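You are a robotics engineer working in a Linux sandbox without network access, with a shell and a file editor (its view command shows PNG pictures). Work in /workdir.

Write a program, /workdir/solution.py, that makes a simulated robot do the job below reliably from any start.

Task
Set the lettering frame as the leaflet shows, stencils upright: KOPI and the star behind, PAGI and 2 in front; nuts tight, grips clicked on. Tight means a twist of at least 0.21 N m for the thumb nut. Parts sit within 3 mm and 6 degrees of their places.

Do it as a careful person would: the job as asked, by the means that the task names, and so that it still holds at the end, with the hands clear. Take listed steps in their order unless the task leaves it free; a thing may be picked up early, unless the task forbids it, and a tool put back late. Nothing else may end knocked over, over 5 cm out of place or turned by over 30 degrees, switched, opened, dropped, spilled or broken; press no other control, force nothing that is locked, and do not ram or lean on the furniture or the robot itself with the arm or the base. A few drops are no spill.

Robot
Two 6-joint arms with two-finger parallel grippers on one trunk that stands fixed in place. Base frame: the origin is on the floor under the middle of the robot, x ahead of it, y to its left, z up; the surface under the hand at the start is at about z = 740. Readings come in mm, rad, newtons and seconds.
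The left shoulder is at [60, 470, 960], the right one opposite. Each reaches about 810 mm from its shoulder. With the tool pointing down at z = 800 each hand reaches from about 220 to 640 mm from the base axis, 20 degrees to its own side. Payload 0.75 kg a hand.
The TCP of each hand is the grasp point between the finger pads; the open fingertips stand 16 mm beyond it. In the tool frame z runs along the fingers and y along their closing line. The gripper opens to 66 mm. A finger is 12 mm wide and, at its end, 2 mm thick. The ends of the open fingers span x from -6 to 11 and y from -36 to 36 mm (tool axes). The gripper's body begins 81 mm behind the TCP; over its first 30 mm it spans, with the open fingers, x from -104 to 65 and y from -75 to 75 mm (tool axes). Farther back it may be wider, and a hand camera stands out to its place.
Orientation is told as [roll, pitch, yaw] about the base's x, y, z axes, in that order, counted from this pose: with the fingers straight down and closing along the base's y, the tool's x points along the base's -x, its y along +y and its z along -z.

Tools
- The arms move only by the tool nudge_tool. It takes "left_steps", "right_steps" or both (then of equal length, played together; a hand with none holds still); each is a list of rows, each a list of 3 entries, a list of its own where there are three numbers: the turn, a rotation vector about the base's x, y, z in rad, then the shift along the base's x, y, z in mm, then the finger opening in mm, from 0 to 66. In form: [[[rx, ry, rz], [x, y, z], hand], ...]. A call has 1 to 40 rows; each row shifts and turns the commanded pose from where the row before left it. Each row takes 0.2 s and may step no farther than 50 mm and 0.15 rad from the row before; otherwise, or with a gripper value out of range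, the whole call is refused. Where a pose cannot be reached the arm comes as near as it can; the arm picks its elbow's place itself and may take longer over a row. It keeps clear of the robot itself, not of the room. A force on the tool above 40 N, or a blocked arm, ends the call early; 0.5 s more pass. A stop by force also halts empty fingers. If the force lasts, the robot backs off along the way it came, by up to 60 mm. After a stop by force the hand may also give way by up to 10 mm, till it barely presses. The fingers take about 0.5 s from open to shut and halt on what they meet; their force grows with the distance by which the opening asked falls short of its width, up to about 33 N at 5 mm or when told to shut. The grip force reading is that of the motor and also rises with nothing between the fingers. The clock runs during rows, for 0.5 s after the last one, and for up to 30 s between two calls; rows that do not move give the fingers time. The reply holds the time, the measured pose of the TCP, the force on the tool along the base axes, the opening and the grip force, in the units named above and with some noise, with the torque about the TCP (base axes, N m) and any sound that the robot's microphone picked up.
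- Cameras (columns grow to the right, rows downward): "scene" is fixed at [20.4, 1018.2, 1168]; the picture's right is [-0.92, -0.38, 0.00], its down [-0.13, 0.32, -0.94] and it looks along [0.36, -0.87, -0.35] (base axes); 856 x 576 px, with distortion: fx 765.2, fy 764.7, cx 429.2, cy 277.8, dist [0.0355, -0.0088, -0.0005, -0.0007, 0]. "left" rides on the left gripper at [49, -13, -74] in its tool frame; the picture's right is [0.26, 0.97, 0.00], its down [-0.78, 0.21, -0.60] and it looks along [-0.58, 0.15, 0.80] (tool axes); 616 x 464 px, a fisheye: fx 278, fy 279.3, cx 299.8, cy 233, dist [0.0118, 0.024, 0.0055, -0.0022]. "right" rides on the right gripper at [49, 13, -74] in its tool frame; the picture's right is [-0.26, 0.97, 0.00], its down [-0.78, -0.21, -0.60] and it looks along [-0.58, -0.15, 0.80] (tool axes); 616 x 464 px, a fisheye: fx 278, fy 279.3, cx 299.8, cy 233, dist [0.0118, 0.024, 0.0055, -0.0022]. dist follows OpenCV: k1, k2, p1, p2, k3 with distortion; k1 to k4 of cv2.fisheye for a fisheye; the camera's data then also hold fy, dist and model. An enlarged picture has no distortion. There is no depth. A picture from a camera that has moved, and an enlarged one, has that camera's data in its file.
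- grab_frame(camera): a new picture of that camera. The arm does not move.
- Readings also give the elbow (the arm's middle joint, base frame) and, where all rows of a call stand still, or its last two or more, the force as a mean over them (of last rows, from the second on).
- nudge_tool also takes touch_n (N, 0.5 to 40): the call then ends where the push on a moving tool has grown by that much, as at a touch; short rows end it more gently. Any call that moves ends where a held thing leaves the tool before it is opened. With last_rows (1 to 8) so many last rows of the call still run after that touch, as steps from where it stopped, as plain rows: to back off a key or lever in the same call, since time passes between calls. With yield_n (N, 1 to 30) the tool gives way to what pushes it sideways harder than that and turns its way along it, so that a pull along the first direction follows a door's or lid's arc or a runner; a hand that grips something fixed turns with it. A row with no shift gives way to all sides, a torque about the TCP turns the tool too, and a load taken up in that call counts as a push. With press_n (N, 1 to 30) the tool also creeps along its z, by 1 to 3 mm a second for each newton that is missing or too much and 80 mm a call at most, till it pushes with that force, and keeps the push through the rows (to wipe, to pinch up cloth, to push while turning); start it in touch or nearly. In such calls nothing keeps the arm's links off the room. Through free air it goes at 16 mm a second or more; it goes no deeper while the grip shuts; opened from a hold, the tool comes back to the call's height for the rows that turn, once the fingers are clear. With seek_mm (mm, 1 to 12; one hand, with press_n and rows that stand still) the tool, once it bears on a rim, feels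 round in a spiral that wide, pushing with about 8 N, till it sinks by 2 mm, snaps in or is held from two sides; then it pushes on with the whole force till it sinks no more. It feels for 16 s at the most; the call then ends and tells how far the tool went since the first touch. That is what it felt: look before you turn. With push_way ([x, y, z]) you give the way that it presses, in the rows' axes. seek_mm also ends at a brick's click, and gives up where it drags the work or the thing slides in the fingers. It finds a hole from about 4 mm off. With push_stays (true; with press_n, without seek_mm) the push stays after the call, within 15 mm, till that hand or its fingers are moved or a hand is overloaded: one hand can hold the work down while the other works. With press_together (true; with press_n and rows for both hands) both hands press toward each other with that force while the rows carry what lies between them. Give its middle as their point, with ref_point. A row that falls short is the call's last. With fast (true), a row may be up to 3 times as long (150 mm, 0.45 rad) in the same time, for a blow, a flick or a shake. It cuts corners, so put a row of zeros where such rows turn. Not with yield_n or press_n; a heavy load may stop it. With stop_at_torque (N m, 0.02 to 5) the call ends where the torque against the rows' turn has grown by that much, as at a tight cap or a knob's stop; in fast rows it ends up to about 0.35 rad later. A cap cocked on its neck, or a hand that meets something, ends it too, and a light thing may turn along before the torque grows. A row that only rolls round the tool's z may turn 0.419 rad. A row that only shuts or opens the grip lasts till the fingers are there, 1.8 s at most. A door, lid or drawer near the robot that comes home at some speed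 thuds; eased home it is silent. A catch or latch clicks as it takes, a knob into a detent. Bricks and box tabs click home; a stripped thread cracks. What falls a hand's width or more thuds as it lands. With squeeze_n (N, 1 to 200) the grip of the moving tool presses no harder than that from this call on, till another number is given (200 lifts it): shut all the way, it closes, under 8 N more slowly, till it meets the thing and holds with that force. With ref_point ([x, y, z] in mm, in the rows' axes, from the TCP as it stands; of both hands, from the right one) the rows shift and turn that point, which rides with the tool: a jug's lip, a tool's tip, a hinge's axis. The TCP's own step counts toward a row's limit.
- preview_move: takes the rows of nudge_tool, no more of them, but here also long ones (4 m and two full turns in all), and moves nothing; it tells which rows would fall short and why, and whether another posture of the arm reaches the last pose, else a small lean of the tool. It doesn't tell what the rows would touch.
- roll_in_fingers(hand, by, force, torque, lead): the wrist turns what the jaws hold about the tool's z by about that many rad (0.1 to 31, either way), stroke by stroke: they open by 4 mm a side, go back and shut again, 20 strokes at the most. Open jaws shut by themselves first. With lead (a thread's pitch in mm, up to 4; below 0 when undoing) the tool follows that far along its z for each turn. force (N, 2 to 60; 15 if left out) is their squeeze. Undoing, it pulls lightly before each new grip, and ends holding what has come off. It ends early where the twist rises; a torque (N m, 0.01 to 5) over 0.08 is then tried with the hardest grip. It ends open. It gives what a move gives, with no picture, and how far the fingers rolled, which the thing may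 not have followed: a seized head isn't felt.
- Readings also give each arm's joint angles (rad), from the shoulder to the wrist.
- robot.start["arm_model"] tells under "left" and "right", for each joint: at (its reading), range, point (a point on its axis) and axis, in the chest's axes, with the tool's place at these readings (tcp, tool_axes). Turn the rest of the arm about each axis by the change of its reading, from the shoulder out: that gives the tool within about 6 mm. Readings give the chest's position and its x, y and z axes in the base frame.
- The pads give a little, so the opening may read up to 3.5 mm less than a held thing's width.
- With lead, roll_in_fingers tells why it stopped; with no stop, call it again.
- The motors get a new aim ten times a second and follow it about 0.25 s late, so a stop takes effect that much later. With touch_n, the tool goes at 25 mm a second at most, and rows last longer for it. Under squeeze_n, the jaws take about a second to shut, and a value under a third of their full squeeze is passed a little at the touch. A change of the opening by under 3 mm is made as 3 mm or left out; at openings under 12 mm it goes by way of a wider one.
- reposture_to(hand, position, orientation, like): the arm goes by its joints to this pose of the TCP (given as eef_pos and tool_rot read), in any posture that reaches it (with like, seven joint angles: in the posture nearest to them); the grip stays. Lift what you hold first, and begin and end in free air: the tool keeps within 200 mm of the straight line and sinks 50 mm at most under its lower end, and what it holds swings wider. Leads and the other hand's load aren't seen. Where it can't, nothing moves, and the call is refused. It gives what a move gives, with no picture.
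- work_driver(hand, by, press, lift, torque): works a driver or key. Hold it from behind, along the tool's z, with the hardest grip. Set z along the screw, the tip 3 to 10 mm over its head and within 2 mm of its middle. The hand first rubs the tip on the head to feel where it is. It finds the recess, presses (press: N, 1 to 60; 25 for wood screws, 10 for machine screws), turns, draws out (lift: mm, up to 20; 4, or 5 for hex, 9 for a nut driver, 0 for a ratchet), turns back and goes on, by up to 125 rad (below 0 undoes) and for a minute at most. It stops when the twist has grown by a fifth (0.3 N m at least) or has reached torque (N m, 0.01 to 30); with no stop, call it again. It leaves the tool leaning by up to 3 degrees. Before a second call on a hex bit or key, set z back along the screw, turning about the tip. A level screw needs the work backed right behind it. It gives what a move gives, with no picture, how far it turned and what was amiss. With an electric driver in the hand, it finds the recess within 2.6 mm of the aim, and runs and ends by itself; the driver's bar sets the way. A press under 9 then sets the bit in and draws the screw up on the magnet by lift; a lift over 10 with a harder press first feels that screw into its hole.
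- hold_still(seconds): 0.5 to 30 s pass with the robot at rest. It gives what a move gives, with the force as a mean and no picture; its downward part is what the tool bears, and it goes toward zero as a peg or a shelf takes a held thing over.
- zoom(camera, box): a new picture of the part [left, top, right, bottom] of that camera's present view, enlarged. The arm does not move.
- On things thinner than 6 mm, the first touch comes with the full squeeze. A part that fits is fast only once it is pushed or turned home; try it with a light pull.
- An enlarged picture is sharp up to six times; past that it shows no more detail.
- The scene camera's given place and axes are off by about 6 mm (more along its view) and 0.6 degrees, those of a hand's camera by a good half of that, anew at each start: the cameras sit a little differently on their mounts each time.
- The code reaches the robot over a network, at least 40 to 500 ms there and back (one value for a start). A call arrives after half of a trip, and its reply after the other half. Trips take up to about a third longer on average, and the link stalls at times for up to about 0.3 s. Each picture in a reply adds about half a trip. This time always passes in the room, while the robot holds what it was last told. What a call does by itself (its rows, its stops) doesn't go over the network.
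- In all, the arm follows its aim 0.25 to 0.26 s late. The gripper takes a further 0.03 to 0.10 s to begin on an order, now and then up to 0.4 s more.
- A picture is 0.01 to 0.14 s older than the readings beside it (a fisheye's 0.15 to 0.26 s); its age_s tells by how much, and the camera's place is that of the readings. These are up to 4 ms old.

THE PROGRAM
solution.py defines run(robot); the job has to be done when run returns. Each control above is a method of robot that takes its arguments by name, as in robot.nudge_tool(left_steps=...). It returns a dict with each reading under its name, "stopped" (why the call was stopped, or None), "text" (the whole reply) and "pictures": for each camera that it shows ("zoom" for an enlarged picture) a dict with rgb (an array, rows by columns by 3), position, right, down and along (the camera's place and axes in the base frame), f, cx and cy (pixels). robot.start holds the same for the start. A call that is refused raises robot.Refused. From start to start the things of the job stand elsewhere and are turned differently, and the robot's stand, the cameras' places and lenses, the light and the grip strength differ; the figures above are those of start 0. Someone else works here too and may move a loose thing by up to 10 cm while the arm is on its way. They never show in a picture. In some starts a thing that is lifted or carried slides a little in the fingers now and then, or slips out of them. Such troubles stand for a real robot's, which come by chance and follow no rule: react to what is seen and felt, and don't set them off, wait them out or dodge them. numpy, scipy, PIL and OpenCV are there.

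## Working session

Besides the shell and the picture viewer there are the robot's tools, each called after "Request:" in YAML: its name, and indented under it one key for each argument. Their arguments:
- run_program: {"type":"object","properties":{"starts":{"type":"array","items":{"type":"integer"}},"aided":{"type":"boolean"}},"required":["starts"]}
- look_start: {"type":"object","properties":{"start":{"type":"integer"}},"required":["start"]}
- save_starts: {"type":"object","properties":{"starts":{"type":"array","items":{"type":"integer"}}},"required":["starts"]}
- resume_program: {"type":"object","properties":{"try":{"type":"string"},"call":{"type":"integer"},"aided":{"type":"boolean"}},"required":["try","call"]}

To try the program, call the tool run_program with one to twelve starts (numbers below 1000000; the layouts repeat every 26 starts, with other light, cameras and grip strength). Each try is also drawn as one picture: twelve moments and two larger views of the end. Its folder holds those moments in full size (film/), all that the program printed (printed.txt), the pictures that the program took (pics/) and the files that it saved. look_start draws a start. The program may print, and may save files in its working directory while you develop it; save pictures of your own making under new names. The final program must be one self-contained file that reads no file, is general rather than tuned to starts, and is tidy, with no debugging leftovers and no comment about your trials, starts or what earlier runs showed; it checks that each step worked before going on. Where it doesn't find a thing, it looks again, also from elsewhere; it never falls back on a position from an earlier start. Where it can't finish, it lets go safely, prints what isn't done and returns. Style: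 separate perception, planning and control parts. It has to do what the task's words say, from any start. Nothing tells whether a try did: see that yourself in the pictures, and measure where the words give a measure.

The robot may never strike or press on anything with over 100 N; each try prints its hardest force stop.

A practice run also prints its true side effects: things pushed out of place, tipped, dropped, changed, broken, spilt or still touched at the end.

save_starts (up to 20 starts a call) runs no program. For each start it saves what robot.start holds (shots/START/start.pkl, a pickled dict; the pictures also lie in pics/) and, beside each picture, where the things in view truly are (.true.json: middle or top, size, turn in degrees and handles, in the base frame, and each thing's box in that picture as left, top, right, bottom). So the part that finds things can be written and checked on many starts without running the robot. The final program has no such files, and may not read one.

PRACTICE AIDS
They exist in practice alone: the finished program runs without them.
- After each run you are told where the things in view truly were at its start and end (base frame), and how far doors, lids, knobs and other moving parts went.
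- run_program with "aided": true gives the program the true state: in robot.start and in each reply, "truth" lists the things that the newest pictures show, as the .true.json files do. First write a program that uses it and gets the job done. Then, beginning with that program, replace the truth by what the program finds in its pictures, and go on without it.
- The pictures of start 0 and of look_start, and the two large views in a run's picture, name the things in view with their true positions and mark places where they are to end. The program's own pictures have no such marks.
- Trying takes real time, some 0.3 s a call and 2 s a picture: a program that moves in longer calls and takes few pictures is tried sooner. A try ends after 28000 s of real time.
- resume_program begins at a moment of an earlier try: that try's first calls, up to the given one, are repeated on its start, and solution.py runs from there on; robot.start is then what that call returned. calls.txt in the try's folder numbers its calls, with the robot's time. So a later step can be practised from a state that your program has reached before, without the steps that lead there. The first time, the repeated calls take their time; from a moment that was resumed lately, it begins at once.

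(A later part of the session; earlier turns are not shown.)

```bash
cd /workdir && cat src/d_find.py
```

```text
# =====================================================================================
# Perception: finding things
# =====================================================================================

VIEW_PLAY = spread(0.7, 0.4 * DEG)


def level_grid(xs, ys, z, cell):
    """Points on a level; rows run along x, columns along y."""
    x, y = np.meshgrid(*(np.arange(first, last + 1e-6 * cell, cell) for first, last in (xs, ys)), indexing="ij")
    return np.dstack([x, y, np.full(x.shape, float(z))])


def seen_at(view, points, bodies=()):
    """How the picture looks at these points, and which of them it shows."""
    shown = view.visible(points.reshape(-1, 3), bodies).reshape(points.shape[:-1])
    return view.sample(view.looks, view.project(points)), shown


def detail(values, shown, reach):
    """The values less their local mean; zero where nothing is shown."""
    weight = shown.astype(np.float32)
    mean = cv2.GaussianBlur(values * weight[..., None], (0, 0), reach)
    return (values - mean / (cv2.GaussianBlur(weight, (0, 0), reach)[..., None] + 1e-3)) * weight[..., None]


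def best_places(scores, count, apart):
    """Indices of the highest peaks; the last two axes are places."""
    scores, found = scores.copy(), []
    for _ in range(count):
        index = np.unravel_index(scores.argmax(), scores.shape)
        found.append((scores[index], index))
        i, j = index[-2:]
        scores[..., max(i - apart, 0):i + apart + 1, max(j - apart, 0):j + apart + 1] = -np.inf
    return found


def flat_guesses(views, shape, level, xs, ys, yaws, count, contrast=0.5, cell=3.0):
    """Poses (x, y, yaw) at which a flat shape, seen from above on the board, best matches the pictures' hues."""
    grid = level_grid(xs, ys, level, cell)
    total, weight = np.zeros(grid.shape[:2] + (2,), np.float32), np.zeros(grid.shape[:2], np.float32)
    for view in views:
        looks, shown = seen_at(view, grid)
        total += np.clip(detail(looks[..., 1:], shown, 30 / cell), -contrast, contrast)
        weight += shown
    hues = total / np.maximum(weight, 1)[..., None]
    half = cell * np.ceil(shape.radius / cell + 3)
    patch = level_grid((-half, half), (-half, half), 0, cell)
    scores = []
    for yaw in yaws:
        eye = Z * 1e4
        paint = cast([Body(shape, flat_pose(0, 0, 0, yaw))], eye, unit(patch.reshape(-1, 3) - eye))[1]
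        model = LOOKS[np.where(paint == UNKNOWN, BOARD, paint), 1:].reshape(patch.shape[:2] + (2,))
        near = ndimage.binary_dilation((paint != UNKNOWN).reshape(patch.shape[:2]), iterations=int(15 / cell))
        model = np.clip(detail(model.astype(np.float32), near, 30 / cell), -0.5, 0.5)
        scores.append(sum(cv2.filter2D(hues[..., k], -1, model[..., k], borderType=cv2.BORDER_CONSTANT)
                          for k in range(2)) / (model ** 2).sum())
    return [np.r_[grid[i, j, :2], yaws[k]] for _, (k, i, j) in best_places(np.array(scores), count, int(30 / cell))]


def colour_cast(view, scene):
    """How the light and the camera shift the looks in this view, judged by the board."""
    points = apply(scene.bench.T, level_grid(BOARD_X, BOARD_Y, 0, 12)).reshape(-1, 3)
    looks, shown = seen_at(view, points, scene.bodies)
    weights = 1 / np.linalg.norm(points[shown] - view.at, axis=1) ** 2
    if shown.sum() < 20:
        return np.zeros(3)
    return np.quantile(looks[shown], 0.5, axis=0, weights=weights, method="inverted_cdf") - LOOKS[BOARD]


def ramp(values, low, high):
    return np.clip((values - low) / (high - low), 0, 1)


def closed(image, radius):
    """The image with its dark spots up to this radius filled in."""
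    disc = cv2.getStructuringElement(cv2.MORPH_ELLIPSE, (2 * int(radius) + 1,) * 2)
    return cv2.morphologyEx(image.astype(np.float32), cv2.MORPH_CLOSE, disc)


def telltale(shape, looks, shown, cell):
    """For looks on a level grid: how surely each shows the colour that marks this kind of part."""
    light, red_blue, red_green = np.moveaxis(looks, -1, 0)
    if shape is KNOB:
        return ramp(red_green, 0.42, 0.7)
    if shape is STENCIL:
        return ramp(-red_blue, 0.35, 0.6)
    around = closed(np.where(shown, light, 0), 26 / cell)
    return ramp(around - light, 0.15, 0.45) * ramp(np.abs(red_blue), 0.25, 0.12) * ramp(np.abs(red_green), 0.11, 0.05)


def hint_map(shape, views, scene, heights, cell=3.0):
    """Points just over the known surfaces, and how much the views tell of an unknown part at each."""
    grid = apply(scene.bench.T, level_grid((TABLE_EDGE - 25 * (shape is not NUT), BOARD_X[1] + 15), WORK_Y, 0, cell))
    ground = heights(grid.reshape(-1, 3)).reshape(grid.shape[:2])
    grid[..., 2] = np.maximum(ground + {STENCIL: 3.3, NUT: 10, KNOB: 14}[shape], BOARD_Z)
    total, weight = np.zeros(grid.shape[:2]), np.full(grid.shape[:2], 0.15)
    for view in views:
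        rays = unit(grid - view.at).reshape(-1, 3)
        paint, pixels = cast(scene.bodies + view.hand, view.at, rays)[1], view.project(grid)
        explained = (paint == FINGER) | (paint == RED) | (paint == BLACK) | (paint == BLUE)
        shown = view.inside(pixels) & ~ndimage.binary_dilation(explained.reshape(grid.shape[:2]), iterations=2)
        worth = shown * (rays[:, 2] ** 2).reshape(shown.shape) * ramp(np.linalg.norm(grid - view.at, axis=-1), 520, 250)
        shady = (shape is NUT) * np.isin(paint, (GREY, GREY_SIDE)).reshape(shown.shape)
        looks = view.sample(view.looks, pixels) - colour_cast(view, scene)
        total += worth * (1 - 0.6 * shady) * telltale(shape, looks, shown, cell)
        weight += worth
    return grid, total / weight


def axis_turns(rings, spins):
    """Rotations that tip z by each ring's angle toward so many headings, after each spin about z."""
    return [turn(Z * 2 * np.pi * k / count) @ turn(Y * tip * DEG) @ turn(Z * spin * DEG)
            for tip, count in rings for k in range(count) for spin in spins]


# The ways in which a part may lie, the usual ones first.
POSTURES = {
    STENCIL: [axis_turns([(0, 1)], range(0, 180, 15)),
              axis_turns([(20, 6), (180, 1)], range(0, 180, 22)) + axis_turns([(90, 16)], (0, 90))],
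    NUT: [axis_turns([(0, 1), (180, 1)], (0, 15, 30)),
          axis_turns([(22, 8), (50, 12), (130, 12), (158, 8)], (0, 22.5)) + axis_turns([(90, 16)], (0,))],
    KNOB: [axis_turns([(0, 1), (180, 1), (55, 12), (83, 16), (110, 12)], (0,))],
    PLATE: [axis_turns([(0, 1)], (0,))]}


def nearest_views(views, point, scene, count):
    """The views that show the surroundings of a point best; newer ones count for more."""
    ring = point + 16 * np.array([X, Y, -X, -Y, Z, 2 * X, 2 * Y, -2 * X, -2 * Y])
    worth = [view.visible(ring, scene.fixtures, 12).mean() ** 2 / norm(point - view.at) for view in views]
    order = np.argsort(worth)[::-1][:count]
    return [views[k] for k in order if worth[k] > 0.25 * worth[order[0]] and worth[k] > 0]


def lowest_gap(shape, T, heights):
    """How far a part at this pose floats over what is under it."""
    points = apply(T, PART_SKINS[shape])
    return float(np.sort(points[:, 2] - heights(points))[1])


def refit(body, views, scene, information, reaches=(7, 4, 2.5), behind=UNKNOWN, starts=0):
    """Fits a body to the views, from its pose and, unless that fits very well, from so many others around it.

    Several views may turn a little against each other. Returns the best fit's merit from 0 to 1.
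    """
    def fit_from(T):
        body.T, probes = T, [copy.copy(view) for view in views]
        things = [body] + probes[1:]
        outlines, _ = fit([(probe, body) for probe in probes], things, expected, held, scene.bodies, reaches,
                          limit=250, behind=behind)
        step = np.concatenate([gap(thing.T, T) for thing, T in zip(things, expected)])
        return merit_of(outlines, tolerance) - 0.001 * (step @ held @ step), body.T

    expected = [body.T] + [view.T for view in views[1:]]
    held = block_diag(information, *[VIEW_PLAY] * len(views[1:]))
    magnification = max(view.focal[0] / norm(view.at - apply(body.T, body.shape.middle)) for view in views)
    tolerance = 1.8 if body.shape is PLATE else np.clip(0.47 * magnification, 0.9, 2.5)
    fits = [fit_from(body.T)]
    if starts and fits[0][0] < 0.8:
        fits += map(fit_from, promising_poses(Body(body.shape, expected[0]), views, scene.bodies, information, behind, starts))
    merit, body.T = max(fits, key=lambda result: result[0])
    return merit


def rim_centre(seed, views, cell=1.5):
    """The middle of the pale rim of a stencil near the seed, at the seed's level."""
    grid = level_grid((-66, 66), (-66, 66), 0, cell)
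    ridges, weight = 0, 0.3
    for view in views:
        looks, shown = seen_at(view, seed + grid)
        pale = looks[..., 0] - np.abs(looks[..., 1] - np.median(looks[..., 1]) + 0.3)
        ridges, weight = ridges + shown * ramp(pale + closed(-pale, 5 / cell), 0.05, 0.3), weight + shown
    scores = 0
    for yaw in np.arange(0, 180, 10) * DEG:
        outside = (np.abs(grid[20:-20, 20:-20] @ turn(Z * yaw))[..., :2] - (23.75, 17.75)).max(-1)
        ring = (np.abs(outside) < 2.5).astype(np.float32)
        scores = np.maximum(scores, cv2.filter2D((ridges / weight).astype(np.float32), -1, ring / ring.sum()))
    scores *= np.linalg.norm(grid, axis=-1) < 32
    return seed + grid[np.unravel_index(scores.argmax(), scores.shape)]


def search_pose(shape, seed, views, scene, heights):
    """The likeliest pose of a part near the seed, and its merit from 0 to 1."""
    shifts = level_grid((-10, 10), (-10, 10), 0, 2.5).reshape(-1, 3)
    levels = np.unique(np.quantile(heights(seed + shifts * shape.radius / 12), (0.25, 0.85), method="nearest").round())
    seeds = [rim_centre(np.r_[seed[:2], level + 16], views) if shape is STENCIL else seed for level in levels]
    best, merit = None, 0
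    for group, rotations in enumerate(POSTURES[shape]):
        trials = []
        for rotation, (level, seed) in itertools.product(rotations, zip(levels, seeds)):
            body = Body(shape, pose((*seed[:2], level - (shape.corners @ rotation[2]).min()), rotation))
            outlines = [o for o in (Outline(view, body, scene.bodies, 50) for view in views) if len(o)]
            if outlines:
                scores = sum(edge_scores([o], o.view.project(apply(body.T, o.local) + shifts[:, None]), 3) * len(o)
                             for o in outlines) / (sum(map(len, outlines)) + 10)
                trials.append((scores.max(), moved(body.T, shifts[scores.argmax()])))
        for _, T in sorted(trials, key=lambda trial: -trial[0])[:12 if group or shape is KNOB else 4]:
            body = Body(shape, T)
            worth = refit(body, views, scene, spread(6, 20 * DEG), (6, 5, 4, 2.5))
            worth -= min(0.05 * max(abs(lowest_gap(shape, body.T, heights)) - 1.5, 0), 0.25)
            if worth > merit:
                best, merit = body, worth
            if merit > 0.8:
                break
        if merit > 0.72:
            break
    return best, merit


def is_plausible(body, views, scene):
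    """Whether a body is apart from the known parts; a nut, whose colour tells little, must show more than one edge."""
    core = body.at + 5 * np.array([X, Y, -X, -Y])
    outlines = [Outline(view, body, scene.bodies) for view in views]
    return (height_map(scene.parts)[map_cells(core)].max() < body.at[2]
            and all(norm(body.at - part.at) > 0.8 * body.shape.radius for part in scene.parts if part.shape is body.shape)
            and (body.shape is not NUT or any(len(o) > 10 and norm(o.normals.mean(0)) < 0.85 for o in outlines)))


def levelled(T):
    """The pose with its z axis turned upright."""
    axis = np.cross(T[:3, 2], Z)
    return moved(T, np.r_[0, 0, 0, unit(axis) * tilt_of(T)])


def grounded(body, view, heights):
    """The pose of a body that lies about on level ground, once it is moved along the line of sight to touch it."""
    T = levelled(body.T) if tilt_of(body.T) < 6 * DEG else body.T
    air, ray = lowest_gap(body.shape, T, heights), unit(body.at - view.at)
    if abs(air) > 5 or ray[2] > -0.4 or np.ptp(heights(apply(T, PART_SKINS[body.shape]))) > 1:
        return body.T
    return moved(T, -ray * air / ray[2])


def find_parts(shape, count, views, scene, heights, cell=3.0):
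    """Adds to the scene up to so many parts of this shape that the views show and the scene lacks."""
    grid, hints = hint_map(shape, views, scene, heights, cell)
    hints = cv2.GaussianBlur(hints, (0, 0), (10 if shape is STENCIL else 7) / cell)
    found = []
    for _ in range(count + 6):
        seed = grid[np.unravel_index(hints.argmax(), hints.shape)]
        if len(found) == count or hints.max() < (0.008 if shape is STENCIL else 0.18):
            break
        near = nearest_views(views, seed, scene, 4)
        body, merit = search_pose(shape, seed, near, scene, heights)
        LOGF.append((shape,seed,hints.max(),merit,body,near)) #DEV
        hints[np.linalg.norm((grid - seed)[..., :2], axis=-1) < 16] = 0
        on_frame = body and heights(body.at[None])[0] > BOARD_Z + 3
        if merit > (0.68 if on_frame and shape is not STENCIL else 0.56) and is_plausible(body, near, scene):
            body.T = grounded(body, near[0], heights)
            found.append(body)
            scene.parts.append(body)
            hints[np.linalg.norm((grid - body.at)[..., :2], axis=-1) < 1.1 * shape.radius] = 0
    return found
LOGF=[] #DEV


def find_plate(views, scene, heights):
    """Adds the clamp plate to the scene if the views show it lying about flat, on the board or on the frame."""
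    corners = apply(scene.bench.T, BENCH.solids[0].corners)
    xs, ys = np.c_[corners.min(0) - 60, corners.max(0) + 60][:2]
    shifts = level_grid((-12, 12), (-30, 30), 0, 2.0).reshape(-1, 3)
    best, most = [], 0.6
    for level in (13, PLATE_Z + 2, STUD_TOP + 3):
        guesses = [flat_pose(x, y, BOARD_Z + level, yaw) for x, y, yaw in
                   flat_guesses(views, PLATE, BOARD_Z + level + 4, xs, ys, np.arange(0, 180, 5) * DEG, 12, 0.08)]
        for T in [T for T in guesses if lowest_gap(PLATE, T, heights) > -3][:5]:
            plate, near = Body(PLATE, T), nearest_views(views, T[:3, 3], scene, 5)
            for _ in range(2):
                outlines = [o for o in (Outline(view, plate, scene.bodies, 150) for view in near) if len(o)]
                if sum(map(len, outlines)) > 100 and most < 0.75:
                    scores = sum(edge_scores([o], o.view.project(apply(plate.T, o.local + shifts[:, None])), 3) * len(o)
                                 for o in outlines)
                    plate.T = plate.T @ pose(shifts[scores.argmax()])
                    merit = refit(plate, near, scene, spread((8, 8, 4), 3 * DEG), (9, 6, 4, 2.5))
                    LOGF.append((PLATE,merit,copy.copy(plate))) #DEV
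                    if merit > most and lowest_gap(PLATE, plate.T, heights) > -5:
                        best, most = [copy.copy(plate)], merit
        if best:
            break
    scene.parts += best
    return best


def aligned_views(body, views, scene):
    """Copies of the best views of a body, each moved till the body's outline lies on its edges.

    If none fits, a body that has no name yet gets them as they are.
    """
    near, aligned = nearest_views(views, body.at, scene, 4), []
    for view in map(copy.copy, near):
        probe = Body(body.shape, body.T)
        with scene.without(body):
            merit = refit(probe, [view], scene, spread((3, 3, 1.5), 2 * DEG), starts=2)
        if merit > 0.55:
            view.T = body.T @ inverse(probe.T) @ view.T
            aligned.append(view)
    return aligned or ([] if body.name else near)


def floor_picture(body, views):
    """A stencil's floor as the views show it: 1 in the sign, 0 beside it; and how well each cell was seen."""
    points = apply(body.T, level_grid((18, -18), (13.5, -13.5), -5, -1.5))
    total, weight = 0, np.full(points.shape[:2], 1e-6)
    for view in views:
        shown = ndimage.binary_erosion(view.visible(points.reshape(-1, 3), [Body(STENCIL_WALLS, body.T)])
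                                       .reshape(weight.shape), border_value=1)
        if shown.sum() > 60:
            red = view.sample(view.colour, view.project(points))[..., 0]
            bright = np.maximum(ndimage.maximum_filter(red * shown, 5), 0.6 * np.quantile(red[shown], 0.92))
            worth = shown * (150 / norm(view.at - body.at)) ** 4 * (unit(view.at - body.at) @ body.T[:3, 2]) ** 2
            total, weight = total + worth * ramp(red / bright, 0.35, 0.85), weight + worth
    return total / weight, np.minimum(weight / 0.03, 1)


def sign_misfits(body, views):
    """How badly each of the signs fits a stencil, as its axes stand and turned half round."""
    picture, weight = floor_picture(body, views)
    nudges = list(itertools.product((-1, 0, 1), repeat=2))
    return np.array([[min((weight * (picture - np.roll(GLYPHS[sign][::way, ::way], nudge, (0, 1))) ** 2).sum()
                          for nudge in nudges) for way in (1, -1)] for sign in SIGNS])


def other_reading(stencil, view):
    """The sign and the turn of its top, if a close view clearly shows others than an upright stencil is taken to have."""
    misfits = sign_misfits(stencil, [view])
    say('  sign',stencil.name,misfits[SIGNS.index(stencil.name)],SIGNS[misfits.min(1).argmin()],np.sort(misfits.ravel())[:3]) #DEV
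    readings = {(SIGNS[sign], 0 if SIGNS[sign] in SYMMETRIC else way * np.pi)
                for sign, way in np.argwhere(misfits < 1.5 * misfits.min() + 5)}
    if stencil.T[2, 2] > 0.9 and len(readings) == 1 and (stencil.name, 0) not in readings:
        return readings.pop()
    return None


def name_stencils(spare_names, views, scene):
    """Deals out their own and the spare names to the loose stencils, and turns their x axes to the tops of the signs."""
    stencils = [part for part in scene.loose if part.shape is STENCIL]
    names = spare_names + [stencil.name for stencil in stencils if stencil.name]
    misfits = np.array([sign_misfits(s, aligned_views(s, views, scene)) for s in stencils])
    misfits = misfits[:, [SIGNS.index(name) for name in names]]
    misfits[..., 0] -= [[12 * (stencil.name == name) for name in names] for stencil in stencils]
    for row, column in zip(*linear_sum_assignment(misfits.min(2))):
        stencil, name, way = stencils[row], names[column], misfits[row, column].argmin()
        if name in SYMMETRIC:
            way = stencil.name != name and stencil.T[0, 0] < 0
        stencil.name, stencil.T = name, stencil.T @ flat_pose(0, 0, 0, way * np.pi)
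```

```bash
cd /workdir && cat dev/t5.py; ps aux | grep python | head; cat src/f_room.py src/e_kinematics.py
```

```text
__name__='x';exec(open('/workdir/dev/t3.py').read())
def feats(body,near,sc):
    with sc.without(body):
        O=[Outline(v,body,sc.bodies) for v in near];best=0;neutral=[];W=[]
        for o in O:
            o.search(2.5)
            if len(o):
                g=o.found&(np.abs(o.misses())<1.5)
                if g.sum(): best=max(best,g.sum()*(1-norm(o.normals[g].mean(0))))
        pts=apply(body.T,0.7*PART_SKINS[NUT])
        for v in near:
            lk,sh=seen_at(v,pts,sc.bodies);lk=lk-colour_cast(v,sc)
            neutral+=list((ramp(np.abs(lk[:,1]),.25,.12)*ramp(np.abs(lk[:,2]),.11,.05))[sh])
    return best,np.mean(neutral) if neutral else 0
out=[]
for a in sys.argv[2:]:
    run,i0,i1=(a.split(':')+['0','14'])[:3];LOGF.clear()
    V,sc,g=setup(run,int(i0),int(i1));f=find_parts(NUT,5 if i0=='0' else 3,V,sc,g)
    for shape,seed,h,m,body,near in LOGF:
        if m>0.45:
            b,n=feats(body,near,sc);q=(inverse(sc.bench.T)@body.T)[:3,3]
            print(a,'hint %.2f merit %.2f round %.0f neutral %.2f'%(h,m,b,n),q.round(),int(tilt_of(body.T)/DEG),body in f,flush=True)
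agent    13527  0.0  0.0   4320  2704 ?        S    07:47   0:00 grep python


# =====================================================================================
# Planning: free room and routes
# =====================================================================================

MARGINS = (1, 2, 4, 6, 9, 12)
MAP_CORNER, MAP_SIZE = np.array([100.0, -700.0]), (850, 1500)


def skin(solids, spacing):
    """Points strewn over the faces of solids."""
    points = []
    for solid in solids:
        for a, b, c in solid.corners[ConvexHull(solid.corners).simplices]:
            count = int(max(norm(a - b), norm(b - c), norm(c - a)) / spacing) + 1
            points += [(a * i + b * j + c * (count - i - j)) / count
                       for i in range(count + 1) for j in range(count + 1 - i)]
    points = np.array(points)
    return points[np.unique(np.round(points / (0.7 * spacing)), axis=0, return_index=True)[1]]


TIP_SKIN = np.r_[skin(FINGERTIPS[1].solids, 4), FINGERTIPS[1].corners]
ROOT_SKIN = np.r_[skin(FINGER_ROOTS[1].solids, 12), FINGER_ROOTS[1].corners]
BLOCK_SKIN = np.vstack([skin(HAND_BLOCKS, 14)] + [block.corners for block in HAND_BLOCKS])
PART_SKINS = {shape: np.r_[skin(shape.solids, 6), shape.corners] for shape in (STENCIL, PLATE, NUT, KNOB)}


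def hand_skin(opening):
    """Points on the fingertips, and on the rest of the hand."""
    tips, roots = (np.vstack([(points + Y * opening / 2) * (1, s, 1) for s in (1, -1)])
                   for points in (TIP_SKIN, ROOT_SKIN))
    return tips, np.r_[roots, BLOCK_SKIN]


def map_cells(points):
    cells = (points[..., :2] - MAP_CORNER + 0.5).astype(np.int32)
    return np.clip(cells[..., 0], 0, MAP_SIZE[0] - 1), np.clip(cells[..., 1], 0, MAP_SIZE[1] - 1)


def raise_map(heights, body):
    """Enters a body's upper surface in a height map of 1 mm cells."""
    for solid in body.shape.solids:
        rows, columns = map_cells(apply(body.T, solid.corners))
        x, y = np.ogrid[rows.min():rows.max() + 1, columns.min():columns.max() + 1]
        top, bottom = np.full((x.size, y.size), np.inf, np.float32), np.float32(-np.inf)
        for a, b, c, d in (solid.planes @ inverse(body.T)):
            level = -(a * (x + MAP_CORNER[0]) + b * (y + MAP_CORNER[1]) + d).astype(np.float32)
            if c > -1e-4:
                top = np.minimum(top, level / np.float32(max(c, 1e-4)))
            else:
                bottom = np.maximum(bottom, level / np.float32(c))
        heights[x, y] = np.maximum(heights[x, y], np.where(top > np.maximum(bottom, 600), top, 0))


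def height_map(bodies):
    heights = np.full(MAP_SIZE, TABLE_Z, np.float32)
    for body in bodies:
        raise_map(heights, body)
    return heights


class Room:
    """Height maps of the scene, widened by each of the margins."""

    def __init__(self, scene, *more):
        self.heights = height_map(scene.bodies + scene.kept_free + list(more))
        self.widened = [cv2.dilate(self.heights, cv2.getStructuringElement(cv2.MORPH_ELLIPSE, (2 * m + 1,) * 2))
                        for m in MARGINS]

    def depth(self, points, level):
        """How far the points (or each set of them) reach under the map of this level of margin."""
        return (self.widened[level][map_cells(points)] - points[..., 2]).max(-1)

    def margins(self, tools, opening):
        """For each tool: its fingertips' side room (0 if none; the hand needs more), and the room under them."""
        if len(tools) > 100:
            return np.hstack([self.margins(half, opening) for half in np.array_split(tools, 2)])
        axes, positions = np.float32(tools[:, :3, :3]).swapaxes(1, 2), np.float32(tools[:, None, :3, 3])
        tips, rest = (np.float32(points) @ axes + positions for points in hand_skin(opening))
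        side, free = np.zeros(len(tools)), np.arange(len(tools))
        for level in range(len(MARGINS) - 2):
            free = free[self.depth(tips[free], level) < 0.5]
            free = free[self.depth(rest[free], level + 2) < -MARGINS[level + 1]]
            side[free] = MARGINS[level]
        return side, -self.depth(tips, 0)

    def rise(self, tool, points, headroom):
        """How far a tool has to go up to give its points this headroom and the widest margin."""
        return max(self.depth(apply(tool, points), -1) + headroom, 0)

    def free_spots(self, radius, count):
        """So many spots on the board, spread out, that have this much room around them; each with its spare room."""
        clear, inside = (cv2.distanceTransform(free.astype(np.uint8), cv2.DIST_L2, 5)
                         for free in (~ndimage.binary_fill_holes(self.heights > BOARD_Z + 1), self.heights > BOARD_Z - 1))
        room = np.minimum(clear, inside) * (inside > 24)
        spots = []
        while len(spots) < count and room.max() > radius:
            row, column = np.unravel_index(np.minimum(room, radius + 25).argmax(), room.shape)
            spots.append(np.r_[MAP_CORNER + (row, column), BOARD_Z, room[row, column] - radius])
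            cv2.circle(room, (int(column), int(row)), 32, 0, -1)
        return np.array(spots).reshape(-1, 4)


class Reach:
    """What one arm can reach, by its calibration."""

    def __init__(self, calibration, side):
        self.side, self.chain = side, calibration.chains[side]
        self.to_arm = inverse(calibration.foot(side))
        stretched = self.chain.forward(np.array([0.6, 1.0, 0.7, 0, 1, 0]))[1]
        self.errors = calibration.joint_errors(side, stretched)

    def spare(self, tool):
        return self.chain.spare_reach(self.to_arm @ tool, self.errors)

    def joints(self, tool):
        """How the joints read at a pose, or at each of an array of poses."""
        return wrap(self.chain.solve(self.to_arm @ tool) - self.errors)

    def strain(self, tool, least=4.0):
        """0 for an easy pose, more toward the arm's limits, infinite beyond them; also for arrays of poses."""
        spare, wrist = self.spare(tool), self.chain.spare_turn(self.joints(tool))
        return np.where((spare < least) | (spare > 380) | (wrist < 0.08), np.inf,
                        np.interp(spare, (0, 16, 45), (3, 0.65, 0)) + np.interp(wrist, (0.08, 0.16, 0.4), (1.6, 0.6, 0)))


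def route(reach, room, start, end, points, headroom=14):
    """Poses from start to end that keep the tool's points over everything, and the wrist's roll within its limits."""
    chain, first, last = reach.chain, tool_angles(start), tool_angles(end)
    for angles, T in ((first, start), (last, end)):
        winding = chain.winding(reach.joints(T))
        angles[0] = winding + wrap(angles[0] - winding)
    wrists = [apply(T, chain.wrist_in_tool) for T in (start, end)]
    poses = []
    for share in np.linspace(0, 1, int(max(norm(wrists[1] - wrists[0]) / 15, norm(last - first) / 0.08)) + 2):
        axes = tool_axes(*(first + share * (last - first)))
        position = wrists[0] + share * (wrists[1] - wrists[0]) - axes @ chain.wrist_in_tool
        poses.append(pose((*position[:2], start[2, 3] + share * (end[2, 3] - start[2, 3])), axes))
    heights = np.array([T[2, 3] + room.rise(T, points, headroom) for T in poses])
    steps = np.abs(np.subtract.outer(*[np.arange(len(poses))] * 2))
    for T, height in zip(poses, (heights - 10 * np.maximum(steps - 1, 0)).max(1)):
        T[2, 3] = height
    return poses + [end]


def lookout(reach, room, mount, point, distance, direction, yaw=None):
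    """A pose from which the hand's camera sees the point beside the fingers, looking about this way."""
    ray = unit(mount[:3, :3] @ (0, -0.4, 1))
    azimuth = np.arctan2(*(point - reach.chain.shoulder)[1::-1])
    points = np.vstack(hand_skin(66))
    best, least = None, np.inf
    for heading_angle, tilt in itertools.product(azimuth + np.arange(-90, 91, 15) * DEG, np.arange(-30, 46, 7.5) * DEG):
        axes = tool_axes(heading_angle, tilt)
        tool = pose(point - axes @ (mount[:3, 3] + ray * distance), axes)
        cost = 3 * norm(axes @ ray - unit(direction)) + 0.3 * abs(wrap(heading_angle - (azimuth if yaw is None else yaw)))
        if cost < least:
            cost += reach.strain(tool, 15)
        if cost < least and not room.rise(tool, points, 15):
            best, least = tool, cost
    return best


# =====================================================================================
# Planning: kinematics
# =====================================================================================

TOOL_DOWN = np.diag([-1.0, 1.0, -1.0])


def tool_axes(yaw, tilt=0.0, lean=0.0):
    """Fingers down and closing along heading(yaw + 90 deg), then tilted about the closing line.

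    A positive tilt swings the fingertips toward heading(yaw) and lowers the camera's side;
    lean then swings them sideways, toward heading(yaw + 90 deg).
    """
    return turn(Z * yaw) @ turn(X * lean) @ turn(-Y * tilt) @ TOOL_DOWN


def tool_angles(T):
    """Yaw, tilt and lean of a tool's pose."""
    yaw, lean, tilt = Rotation.from_matrix(T[:3, :3] @ TOOL_DOWN).as_euler("ZXY")
    return np.array([yaw, -tilt, lean])


class Kinematics:
    """One arm's chain: waist, shoulder, elbow and a roll-pitch-roll wrist."""

    def __init__(self, model, chest):
        used = [i for i, (low, high) in enumerate(model["range"]) if high > low]
        self.used = used
        self.rest = np.array(model["at"])[used]
        self.limits = np.array(model["range"])[used]
        self.points = np.array(model["point"])[used] + chest
        self.axes = unit(np.array(model["axis"])[used])
        u, _, v = np.linalg.svd(np.array(model["tool_axes"]).T)
        self.rest_tool = pose(np.array(model["tcp"]) + chest, u @ v)
        self.shoulder, elbow, wrist = self.points[1], self.points[2], self.points[4]
        self.upper, self.fore = norm(elbow - self.shoulder), norm(wrist - elbow)
        self.wrist_in_tool = apply(inverse(self.rest_tool), wrist)
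        rise = np.arccos((elbow - self.shoulder)[2] / self.upper)
        self.shoulder_zero = rise - self.rest[1]
        self.elbow_zero = np.arccos((wrist - elbow)[2] / self.fore) - rise - self.rest[2]
        self.waist_zero = np.arctan2(*(wrist - self.shoulder)[1::-1]) - self.axes[0, 2] * self.rest[0]

    def forward(self, q):
        """The tool's pose, and the Jacobian of its shift and turn."""
        T, axes, points = np.eye(4), [], []
        for axis, point, angle in zip(self.axes, self.points, np.asarray(q) - self.rest):
            axes.append(T[:3, :3] @ axis)
            points.append(apply(T, point))
            T = T @ swung(np.eye(4), point, axis * angle)
        T = T @ self.rest_tool
        return T, np.c_[np.cross(axes, T[:3, 3] - np.array(points)), axes].T

    def wrist(self, T):
        """From the shoulder to the wrist, for one tool pose or an array of them."""
        return T[..., :3, :3] @ self.wrist_in_tool + T[..., :3, 3] - self.shoulder

    def azimuth(self, T):
        offset = self.wrist(T)
        return np.arctan2(offset[..., 1], offset[..., 0])

    def spare_reach(self, T, errors):
        """How much farther out, level, the wrist could go from this pose, given the joints' errors."""
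        x, y, z = np.moveaxis(self.wrist(T), -1, 0)
        lowest = self.limits[1, 1] + errors[1] + self.shoulder_zero
        bend = self.limits[2, 0] + errors[2] + self.elbow_zero
        longest = norm((self.upper + self.fore * np.cos(bend), self.fore * np.sin(bend)))
        drop = self.upper * np.cos(lowest) - z
        farthest = np.where(drop > -self.fore * np.cos(lowest + bend),
                            self.upper * np.sin(lowest) + np.sqrt(np.maximum(self.fore ** 2 - drop ** 2, 0)),
                            np.sqrt(np.maximum(longest ** 2 - z ** 2, 0)))
        return farthest - np.hypot(x, y)

    def solve(self, T):
        """Joint angles, elbow up and wrist bent down, for a pose within reach (or an array of poses)."""
        offset, azimuth = self.wrist(T), self.azimuth(T)
        span = np.linalg.norm(offset, axis=-1)
        bend = np.arccos(np.clip((span ** 2 - self.upper ** 2 - self.fore ** 2) / (2 * self.upper * self.fore), -1, 1))
        rise = (np.arccos(offset[..., 2] / span)
                - np.arctan2(self.fore * np.sin(bend), self.upper + self.fore * np.cos(bend)))
        cos, sin, slope = np.cos(azimuth)[..., None], np.sin(azimuth)[..., None], (rise + bend)[..., None]
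        # The tool's axes, as seen from the forearm.
        outward, across = cos * T[..., 0, :3] + sin * T[..., 1, :3], cos * T[..., 1, :3] - sin * T[..., 0, :3]
        along = np.sin(slope) * outward + np.cos(slope) * T[..., 2, :3]
        under = np.cos(slope) * outward - np.sin(slope) * T[..., 2, :3]
        hand = np.sign(self.axes[0, 2])
        return np.stack([hand * wrap(azimuth - self.waist_zero), rise - self.shoulder_zero, bend - self.elbow_zero,
                         hand * np.arctan2(across[..., 2], under[..., 2]), np.arccos(np.clip(along[..., 2], -1, 1)),
                         hand * np.arctan2(along[..., 1], -along[..., 0])], -1)

    def spare_turn(self, q):
        """About how far the tool can turn till a joint of the wrist is at its limit, or the wrist is stretched."""
        twist, pitch, roll = np.moveaxis(q[..., 3:], -1, 0)
        return np.minimum.reduce([1.75 - np.abs(twist), self.limits[4, 1] - pitch, pitch - 0.2,
                                  (self.limits[5, 1] - np.abs(roll)) * np.sin(pitch)])

    def winding(self, q):
        """Roughly the tool's yaw at these joint angles, counted on beyond half a turn."""
        return self.waist_zero + np.sign(self.axes[0, 2]) * (q[0] - q[5])
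```

```bash
cd /workdir && cat src/h_arm.py src/i_work.py
```

```text
# =====================================================================================
# Control: the arms
# =====================================================================================

OPEN, SHUT = 66.0, 1.5                                            # empty fingers shut to less than this
JOINT_STIFFNESS = np.array([75, 265, 235, 58, 125, 9]) * 1e3      # N mm / rad
JOINT_JITTER = np.array([2, 3.5, 5.5, 2.4, 4.5, 3.2]) * 1e-3
PICTURE_AGE = 0.3                                                 # s, at the most


class Trouble(Exception):
    """A step did not work."""


class OutOfReach(Trouble):
    """No hand gets to where a step needs it."""


class Link:
    """The calls to the robot, and its newest readings."""

    def __init__(self, robot):
        self.robot, self.readings, self.snaps = robot, robot.start, 0

    def call(self, name, **arguments):
        try:
            self.readings = getattr(self.robot, name)(**arguments)
        except self.robot.Refused as refusal:
            raise Trouble(f"the robot refused a call ({refusal})") from refusal
        sounds = [line for line in self.readings["text"].splitlines() if line.startswith("heard")]
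        self.snaps += any("snap" in line or "click" in line for line in sounds)
        if sounds: say('  ',sounds,'t',self.readings['time']) #DEV
        return self.readings

    def pose(self, side):
        angles = Rotation.from_euler("xyz", self.readings[side + "_tool_rot"])
        return pose(self.readings[side + "_eef_pos"], angles.as_matrix() @ TOOL_DOWN)

    def picture(self, side):
        """A picture of a hand at rest; since pictures lag behind the readings, it has to have rested that long."""
        time.sleep(PICTURE_AGE)
        return self.robot.grab_frame(camera=side)["pictures"][side]

    def zoom(self, side, pixels):
        """An enlarged picture of the square around these pixels."""
        low, high = pixels.min(0), pixels.max(0)
        half = np.clip((high - low).max() / 2, 50, 200)
        middle = np.clip((low + high) / 2, half, np.array([615, 463]) - half)
        corners = np.r_[middle - half, middle + half].astype(int).tolist()
        return self.robot.zoom(camera=side, box=corners)["pictures"]["zoom"]


class Lag:
    """Learns how far the tool's reading trails its aim.

    The parts are an offset between the aim and the robot's own command (6), each joint's friction against
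    its last turn (6) and the sag under the weight of the arm and of the hand (7).
    """

    def __init__(self, chain, reading):
        self.chain, self.way = chain, np.zeros(6)
        self.state = np.r_[0, 0, -7, turn_vector(TOOL_DOWN.T @ reading[:3, :3]),
                           np.array([2.2, 16.4, 6.5, 2.8, 3.9, 3, 3, 16, -22, 2, 0, 14, 2.7]) * 1e-3]
        self.covariance = np.diag(np.r_[3, 3, 4, np.array([10, 10, 5, 1, 4, 2, 1, 1.5, 1, 5, 5, 6, 3, 2, 4, 2]) * 1e-3] ** 2)

    def slopes(self, q):
        tool, jacobian = self.chain.forward(q)
        wrist = (carried_over(tool[:3, :3] @ self.chain.wrist_in_tool) @ jacobian)[2] / 500
        upper = np.eye(6)[1] * np.sin(q[1] + self.chain.shoulder_zero)
        joints = np.c_[np.diag(self.way), np.diag(wrist)[:, 1:3], upper, np.diag(jacobian[2] / 200 - 2.5 * wrist)[:, 1:5]]
        return np.c_[block_diag(np.eye(3), tool[:3, :3]), jacobian @ joints], jacobian

    def expect(self, q, step=0):
        """The lag at these joint angles, reached by this step."""
        self.way = np.clip(self.way + step / 0.004, -1, 1)
        return self.slopes(q)[0] @ self.state

    def forget(self, shift, angle):
        self.covariance[:6, :6] += np.linalg.inv(spread(shift, angle))

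    def learn(self, q, lag):
        self.forget(0.15, 0.0005)
        slopes, jacobian = self.slopes(q)
        noise = jacobian * JOINT_JITTER ** 2 @ jacobian.T + np.linalg.inv(spread(0.2, 0.0005))
        surprise = lag - slopes @ self.state
        if surprise @ np.linalg.solve(slopes @ self.covariance @ slopes.T + noise, surprise) > 45:
            say('  SURPRISE',surprise*[1,1,1,57,57,57]) #DEV
            self.forget(norm(surprise[:3]) + 0.1, norm(surprise[3:]) + 0.001)
        gain = self.covariance @ slopes.T @ np.linalg.inv(slopes @ self.covariance @ slopes.T + noise)
        self.state += gain @ surprise
        self.covariance -= gain @ slopes @ self.covariance


def paced(poses, shift, angle):
    """Poses along a path, evenly spaced and no farther apart than this, easing in and out."""
    steps = [gap(b, a) for a, b in zip(poses, poses[1:])]
    marks = np.r_[0, np.cumsum([max(norm(s[:3]) / shift, norm(s[3:]) / angle, 1e-6) for s in steps])]
    count = int(marks[-1]) + 1
    weights = np.r_[0.5, np.ones(count - 1), 0.5] if count > 2 else np.ones(count)
    spaced = []
    for mark in np.cumsum(weights) / weights.sum() * marks[-1]:
        k = min(np.searchsorted(marks, mark), len(steps)) - 1
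        spaced.append(moved(poses[k], steps[k] * min((mark - marks[k]) / (marks[k + 1] - marks[k]), 1)))
    return spaced


class Arm:
    """Moves one hand to true poses; its joints are soft, so it aims past them by what it trails."""

    def __init__(self, link, calibration, side):
        self.link, self.calibration, self.side = link, calibration, side
        self.chain, self.aim, self.asked = calibration.chains[side], link.pose(side), OPEN
        self.lag = Lag(self.chain, self.aim)
        self.load, self.grip, self.width = None, None, 0    # the part held, the tool's pose in its axes, its width
        self.source = None                                  # the tool's pose where it took that part

    @property
    def reading(self):
        return self.link.pose(self.side)

    @property
    def joints(self):
        return self.chain.solve(self.reading)

    @property
    def tool(self):
        return self.calibration.tool(self.side, self.reading)

    @property
    def opening(self):
        return self.link.readings[self.side + "_opening"]

    @property
    def force(self):
        return np.array(self.link.readings[self.side + "_contact_force"])

    @property
    def moment(self):
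        return np.array(self.link.readings[self.side + "_moment"])

    def yielding(self, q, lever):
        """The tool's step for each newton that pushes it down at this lever from the TCP."""
        jacobian = self.chain.forward(q)[1]
        return -jacobian @ ((carried_over(lever) @ jacobian)[2] / JOINT_STIFFNESS)

    def resting_twist(self):
        """The torque about the vertical once the arm has come to rest."""
        return np.mean([self.link.call("hold_still", seconds=0.5)[self.side + "_moment"][2] for _ in range(2)])

    def send(self, aims, openings, **options):
        """Plays the aims as rows; returns why the robot stopped early, or None."""
        rows = []
        for aim, opening in zip(aims, openings):
            step = gap(aim, self.aim)
            count = int(max(norm(step[:3]) / 49, norm(step[3:]) / 0.148)) + 1
            rows += [[(step[3:] / count).tolist(), (step[:3] / count).tolist(), float(opening)]] * count
            self.aim, self.asked = aim, opening
        for first in range(0, len(rows), 40):
            stopped = self.link.call("nudge_tool", **{self.side + "_steps": rows[first:first + 40]}, **options)["stopped"]
            ALOG.append(dict(q=np.array(self.link.readings[self.side+'_joint angles'])[self.chain.used],side=self.side,aim=self.aim,reading=self.reading,way=self.lag.way.copy(),state=self.lag.state.copy(),force=self.force,moment=self.moment,opening=self.opening,stopped=stopped,t=self.link.readings['time'],n=len(rows),load=self.load is not None,learn=False)) #DEV
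            if np.abs(ALOG[-1]['q']-self.joints).max()>.3: say('  POSTURE',ALOG[-1]['q'],self.joints) #DEV
            if stopped:
                say('  stopped:',stopped[:200]) #DEV
                self.lose_aim()
                return stopped
        return None

    def lose_aim(self):
        """After the robot has changed its command by itself."""
        self.aim = moved(self.reading, self.lag.expect(self.joints))
        self.lag.forget(8, 0.03)

    def aims(self, tools, push=0.0):
        """What to command so that the tool goes through these poses, its pads bearing down with this force."""
        aims, before = [], self.joints
        for tool in tools:
            reading = self.calibration.reading(self.side, tool)
            q = self.chain.solve(reading)
            aims.append(moved(reading, self.lag.expect(q, q - before) + push * self.yielding(q, tool[:3, :3] @ PAD)))
            before = q
        return aims

    def follow(self, tools, opening=None, speed=40, free=True, push=0.0, start=None, **options):
        """Goes through the poses; free tells that the hand will touch nothing."""
        path = [self.tool if start is None else start] + list(tools)
        aims = self.aims(paced(path, speed, min(speed / 250, 0.14)), push)
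        stopped = self.send(aims, [self.asked if opening is None else opening] * len(aims), **options)
        miss = gap(self.tool, tools[-1])
        if not stopped and (norm(miss[3:]) > 12 * DEG or free and norm(miss[:3]) > 25):
            say('  FELL SHORT',miss*[1,1,1,57,57,57]) #DEV
            self.lose_aim()
            return "fell short"
        if free and not stopped:
            self.lag.learn(self.joints, gap(self.aim, self.reading))
            ALOG[-1]['learn']=True;ALOG[-1]['err']=gap(self.tool,tools[-1]) #DEV
        return stopped

    def settle(self, tool, side=1.0, height=2.0, angle=1.0 * DEG, tries=8):
        """Goes to a pose close by and corrects itself till it is this near; returns why it was stopped, or None."""
        wide_misses = 0
        for attempt in range(tries):
            miss = gap(self.tool, tool)
            if max(norm(miss[:2]) / side, abs(miss[2]) / height, norm(miss[3:]) / angle) < 1 + 0.1 * attempt:
                break
            if attempt > 1 and norm(miss[:3]) > 7:
                self.lag.forget(8, 0.03)
                wide_misses += 1
                say('  BLOCKED?',wide_misses,miss[:3],self.force) #DEV
                if wide_misses > 2 or self.force @ unit(miss[:3]) > 5:
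                    return "blocked"
            stopped = self.follow([tool], speed=12)
            if stopped:
                return stopped
        return None

    def drag(self, tool):
        """Goes level to a pose against the friction of what the hand holds, aiming past it by what it falls short."""
        start, end = self.tool, tool
        for _ in range(4):
            stopped = self.follow([end], speed=6, free=False, start=start)
            miss = gap(tool, self.tool) * (1, 1, 0, 0, 0, 1)
            say('  dragged',miss*[1,1,1,57,57,57],self.force,self.opening) #DEV
            start, end = end, moved(end, miss)
            if stopped or norm(miss[:2]) < 4 or norm(gap(end, tool)[:2]) > 45:
                break
        self.follow([self.tool], free=False)

    def press(self, point, force, floor):
        """Bears down at a point, step by step up to this force, till a snap is heard or the tool sinks to the floor."""
        start, snaps, offset = self.tool, self.link.snaps, np.zeros(6)
        give = self.yielding(self.joints, point - start[:3, 3])
        for push in np.arange(3, force, min(3 / abs(give[2]), 2)):
            stopped = self.send(self.aims([moved(start, give * push + offset)]), [self.asked])
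            say('   press %.0f z%.1f'%(push,self.tool[2,3]-floor),gap(start,self.tool)[:2],self.force,self.opening) #DEV
            if stopped or self.link.snaps > snaps or self.tool[2, 3] < floor:
                break
            offset[:2] += gap(start, self.tool)[:2] / 2
        self.follow([self.tool], free=False)

    def fingers(self, opening, **options):
        return self.send([self.aim], [opening], **options)
ALOG=[] #DEV


# =====================================================================================
# Control: looking
# =====================================================================================

ROWS = {ROW_X: "KOPI*", -ROW_X: "PAGI2"}
STOCK = {STENCIL: list("".join(ROWS.values()) + "R7"), PLATE: ["plate"], KNOB: ["grip"] * 2, NUT: ["nut"] * 4}
# What each hand looks at in a survey, in the bench's axes: the frame from so far and this way, then the bench.
FRAME_LOOKS = {"left": [((0, 0), 230, (0.5, -0.3, -1)), ((-30, 60), 170, (0.8, -0.8, -1))],
               "right": [((-40, -60), 250, (0.4, 0.5, -1)), ((-50, -120), 170, (0.8, 0.8, -1))]}
BENCH_LOOKS = {"left": [(-170, -20), (-170, 130), (-170, 290), (-10, 320)],
               "right": [(-170, -110), (-150, -270), (-150, -390), (-30, -330), (80, -270), (80, -390)]}
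SURVEY_SHIFTS = ((0, 0), (45, 45), (30, -45))


class Observer:
    """The robot's two hands at the bench, moving about to keep the scene up to date."""

    def __init__(self, robot):
        self.link, start = Link(robot), robot.start
        chains = {side: Kinematics(start["arm_model"][side], np.array(start["chest position"])) for side in HANDS}
        mounts = {side: inverse(self.link.pose(side)) @ View(start["pictures"][side]).told for side in HANDS}
        self.calibration, self.scene = Calibration(chains, mounts), Scene()
        self.sight = Sight(self.calibration, self.scene)
        self.arms = {side: Arm(self.link, self.calibration, side) for side in HANDS}
        self.last_seen = {}      # by name: where a part that is missing from the scene should be looked for
        self.origin = np.eye(4)  # where the frame stood at first, or where someone else has put it
        self.busy = self.arms["left"]

    def reach(self, arm):
        return Reach(self.calibration, arm.side)

    @property
    def reaches(self):
        return [self.reach(arm) for arm in self.arms.values()]

    def on_frame(self, place):
        return self.scene.frame.T @ place

    def lying_on_frame(self, parts):
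        return [part for part in parts if (np.abs(self.miss(part, np.eye(4))[:2]) < (92, 155)).all()]

    def put_frame(self, T):
        """The frame has been slid to about this pose, with all that lies on it."""
        self.calibration.put_frame(T, 3, 1.5 * DEG)
        for part in self.lying_on_frame(self.scene.loose):
            part.T = self.calibration.frame @ inverse(self.scene.frame.T) @ part.T
        self.scene.put_frame(self.calibration.frame)

    def miss(self, part, place):
        """How far a part is from a place on the frame, in the frame's axes."""
        return gap(inverse(self.scene.frame.T) @ part.T, place)

    def ground(self):
        """A function that gives the height of what loose parts may lie on."""
        with self.scene.without(*self.scene.loose):
            heights = height_map(self.scene.bodies)
        heights = cv2.morphologyEx(heights, cv2.MORPH_OPEN, np.ones((3, 3)))
        top = BOARD_Z + (FRAME_TOP if not self.scene.fitted else PLATE_Z + 5)
        return lambda points: np.minimum(heights[map_cells(points)], top)

    def travel(self, arm, tool, opening=None, headroom=14):
        """Takes a hand, and what it holds, to a pose over everything on the way; the other hand makes room."""
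        for other in self.arms.values():
            if other is not arm:
                self.park(other)
        self.busy = arm
        self.glide(arm, tool, opening, headroom)

    def glide(self, arm, tool, opening, headroom):
        points = np.vstack(hand_skin(max(arm.asked, arm.opening, opening or 0)))
        if arm.load:
            points = np.r_[points, apply(inverse(arm.grip), PART_SKINS[arm.load.shape])]
        if arm.follow(route(self.reach(arm), Room(self.scene), arm.tool, tool, points, headroom), opening):
            raise Trouble("the hand was stopped on its way")

    def park(self, arm):
        home = self.calibration.stance @ pose((300, arm.chain.shoulder[1] * 0.9, 960), tool_axes(0))
        if norm(arm.tool[:3, 3] - home[:3, 3]) > 40:
            self.glide(arm, home, OPEN, 40)

    def picture(self, arm):
        """A new view from a hand's camera, placed against the bench."""
        view = self.sight.view(self.link.picture(arm.side), arm.side, arm.opening, arm.load, arm.grip)
        if not arm.load and arm.opening > 45:
            self.sight.fit_mount(view)
        if arm.side in self.sight.calibrated:
            self.sight.localise(view)
        else:
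            self.sight.find_frame(view)
        logview(self,view) #DEV
        return view

    def close_up(self, arm, view, points):
        """An enlarged view of these points, from where a view was just taken."""
        return self.sight.enlarged(self.link.zoom(arm.side, view.project(points)), view)

    def look(self, arm, point, distance, direction=-Z, yaw=None, headroom=14):
        """A list with a view of a point; empty if this hand can't get one."""
        mount = self.calibration.mount(arm.side)
        tool = lookout(self.reach(arm), Room(self.scene), mount, point, distance, direction, yaw)
        if tool is None:
            return []
        self.travel(arm, tool, OPEN, headroom)
        return [self.picture(arm)]

    def look_at(self, point, distance, slant=0.0, headroom=14):
        """The same from whichever hand is handy; the slant tips the view away from that hand's shoulder."""
        for arm in sorted(self.arms.values(), key=lambda arm: norm(arm.chain.shoulder - point) - 120 * (arm is self.busy)):
            views = self.look(arm, point, distance, slant * unit((point - arm.chain.shoulder) * (1, 1, 0)) - Z, None, headroom)
            if views:
                return views
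        return []

    def inspect(self, place, distance=120):
        """Views of a place on the frame, which may have slid since it was last seen."""
        for shift, angle, farther in ((2, 0.7, 0), (8, 3, 60), (25, 8, 130)):
            self.calibration.loosen_frame(shift, angle * DEG)
            views = self.look_at(self.on_frame(place)[:3, 3], distance + farther, 0.9, 14 + shift)
            if views and views[0].placed:
                return views
        before = self.scene.frame.T
        for offset in (0 * Y, 80 * Y, -80 * Y):
            if any(map(self.sight.follow_frame, self.look_at(before[:3, 3] + offset, 330, 0.5, 60))):
                if not self.scene.clamped and norm(gap(self.scene.frame.T, before)[:3]) > 30:
                    self.origin = self.scene.frame.T @ inverse(before) @ self.origin
                return self.look_at(self.on_frame(place)[:3, 3], distance, 0.9, 30)
        raise Trouble("the frame is not where it was")

    def find_frame(self):
        """Finds the frame in the first picture of the left hand, or else from elsewhere."""
        start = self.link.robot.start
        views = [self.sight.view(start["pictures"][side], side, start[side + "_opening"]) for side in HANDS]
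        for view in views:
            self.sight.fit_mount(view)
        self.sight.find_frame(views[0])
        for x, y in ((500, 160), (460, 20), (540, 300), (580, 100)):
            if not self.sight.calibrated:
                self.look(self.arms["left"], np.array([x, y, BOARD_Z]), 300, (0.5, 0, -1), None, 100)
        if not self.sight.calibrated:
            raise Trouble("the frame was not found")
        self.origin = self.scene.bench.T
        self.scene.kept_free = [Body(STAND, self.calibration.stance), Body(SURROUNDS, self.scene.bench.T)]

    def survey(self, shift=(0, 0)):
        """Looks over the whole bench."""
        views = []
        for side, arm in self.arms.items():
            for place, distance, direction in FRAME_LOOKS[side]:
                views += self.look(arm, apply(self.scene.frame.T, (*np.add(place, shift), 8)), distance, direction, None, 50)
            for place in BENCH_LOOKS[side]:
                views += self.look(arm, apply(self.scene.bench.T, (*np.add(place, shift), 8)), 200, -Z, 0, 50)
        self.scene.kept_free[0].T = self.calibration.stance
        views = [view for view in views if view.side in self.sight.calibrated]
        for view in views:
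            self.sight.localise(view, learn=False)
        self.take_stock(views)

    def refit(self, part, views, firm=True, guesses=()):
        """Fits a part to new views, from its pose or from the guesses; True if they show it there.

        If firm, its height and tilt are trusted.
        """
        probes = [Body(part.shape, T) for T in guesses or [part.T]]
        tilt = 0.7 * DEG if firm and abs(part.T[2, 2]) > 0.995 else 5 * DEG
        information = spread((4, 4, 0.8 if firm else 2.5), (tilt, tilt, 5 * DEG))
        with self.scene.without(part):
            merits = [refit(probe, views, self.scene, information, starts=4) for probe in probes]
        part.merit=max(merits) #DEV
        if max(merits) > 0.5:
            part.T = probes[np.argmax(merits)].T
        return max(merits) > 0.5

    def is_shown(self, part, views):
        """Whether the views would show enough of a part to tell if it is there."""
        return sum(len(Outline(view, part, self.scene.bodies)) for view in views) > 25

    def lose(self, part):
        self.last_seen[part.name] = part.at
        self.scene.fitted.pop(part, None)
        if part in self.scene.parts:
            self.scene.parts.remove(part)

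    def missing(self, shape):
        names = list(STOCK[shape])
        for part in self.scene.parts + [arm.load for arm in self.arms.values() if arm.load]:
            if part.name in names:
                names.remove(part.name)
        return names

    def take_stock(self, views):
        """Drops the loose parts that the views show to be gone, and adds those that the scene lacks."""
        scene = self.scene
        for part in scene.loose:
            near = [view for view in nearest_views(views, part.at, scene, 3) if norm(view.at - part.at) < 280]
            if self.is_shown(part, near) and not self.refit(part, near):
                say('  gone',part.name,part.at,round(part.merit,2)) #DEV
                self.lose(part)
        ground = self.ground()
        for shape in STOCK:
            names = self.missing(shape)
            if not names:
                continue
            found = (find_plate(views, scene, ground) if shape is PLATE
                     else find_parts(shape, len(names), views, scene, ground))
            if shape is STENCIL and found:
                name_stencils(names, views, scene)
            for part in found:
                part.name = part.name or names[0]
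            say('  found',[(p.name,p.at.round().astype(int).tolist(),int(tilt_of(p.T)/DEG)) for p in found],'of',names) #DEV

    def find(self, name):
        """The loose parts of this name; where one has been lost, the hands look for it first."""
        def known():
            return [part for part in self.scene.loose if part.name == name]

        def lost():
            return any(name in self.missing(shape) for shape in STOCK)

        if lost() and name in self.last_seen:
            views, centre = [], self.last_seen.pop(name) * (1, 1, 0) + Z * (BOARD_Z + 8)
            for offset in (0 * X, -70 * X + 50 * Y, -70 * X - 50 * Y, 60 * X - 60 * Y, 60 * X + 60 * Y):
                views += self.look_at(centre + offset, 190, 0, 30)
                if len(views) > 1:
                    self.take_stock(views)
                if not lost():
                    break
            if lost():
                self.survey()
        for shift in SURVEY_SHIFTS:
            if not known():
                self.survey(shift)
        if not known():
            raise Trouble(f"no part '{name}' was found")
        return known()
```

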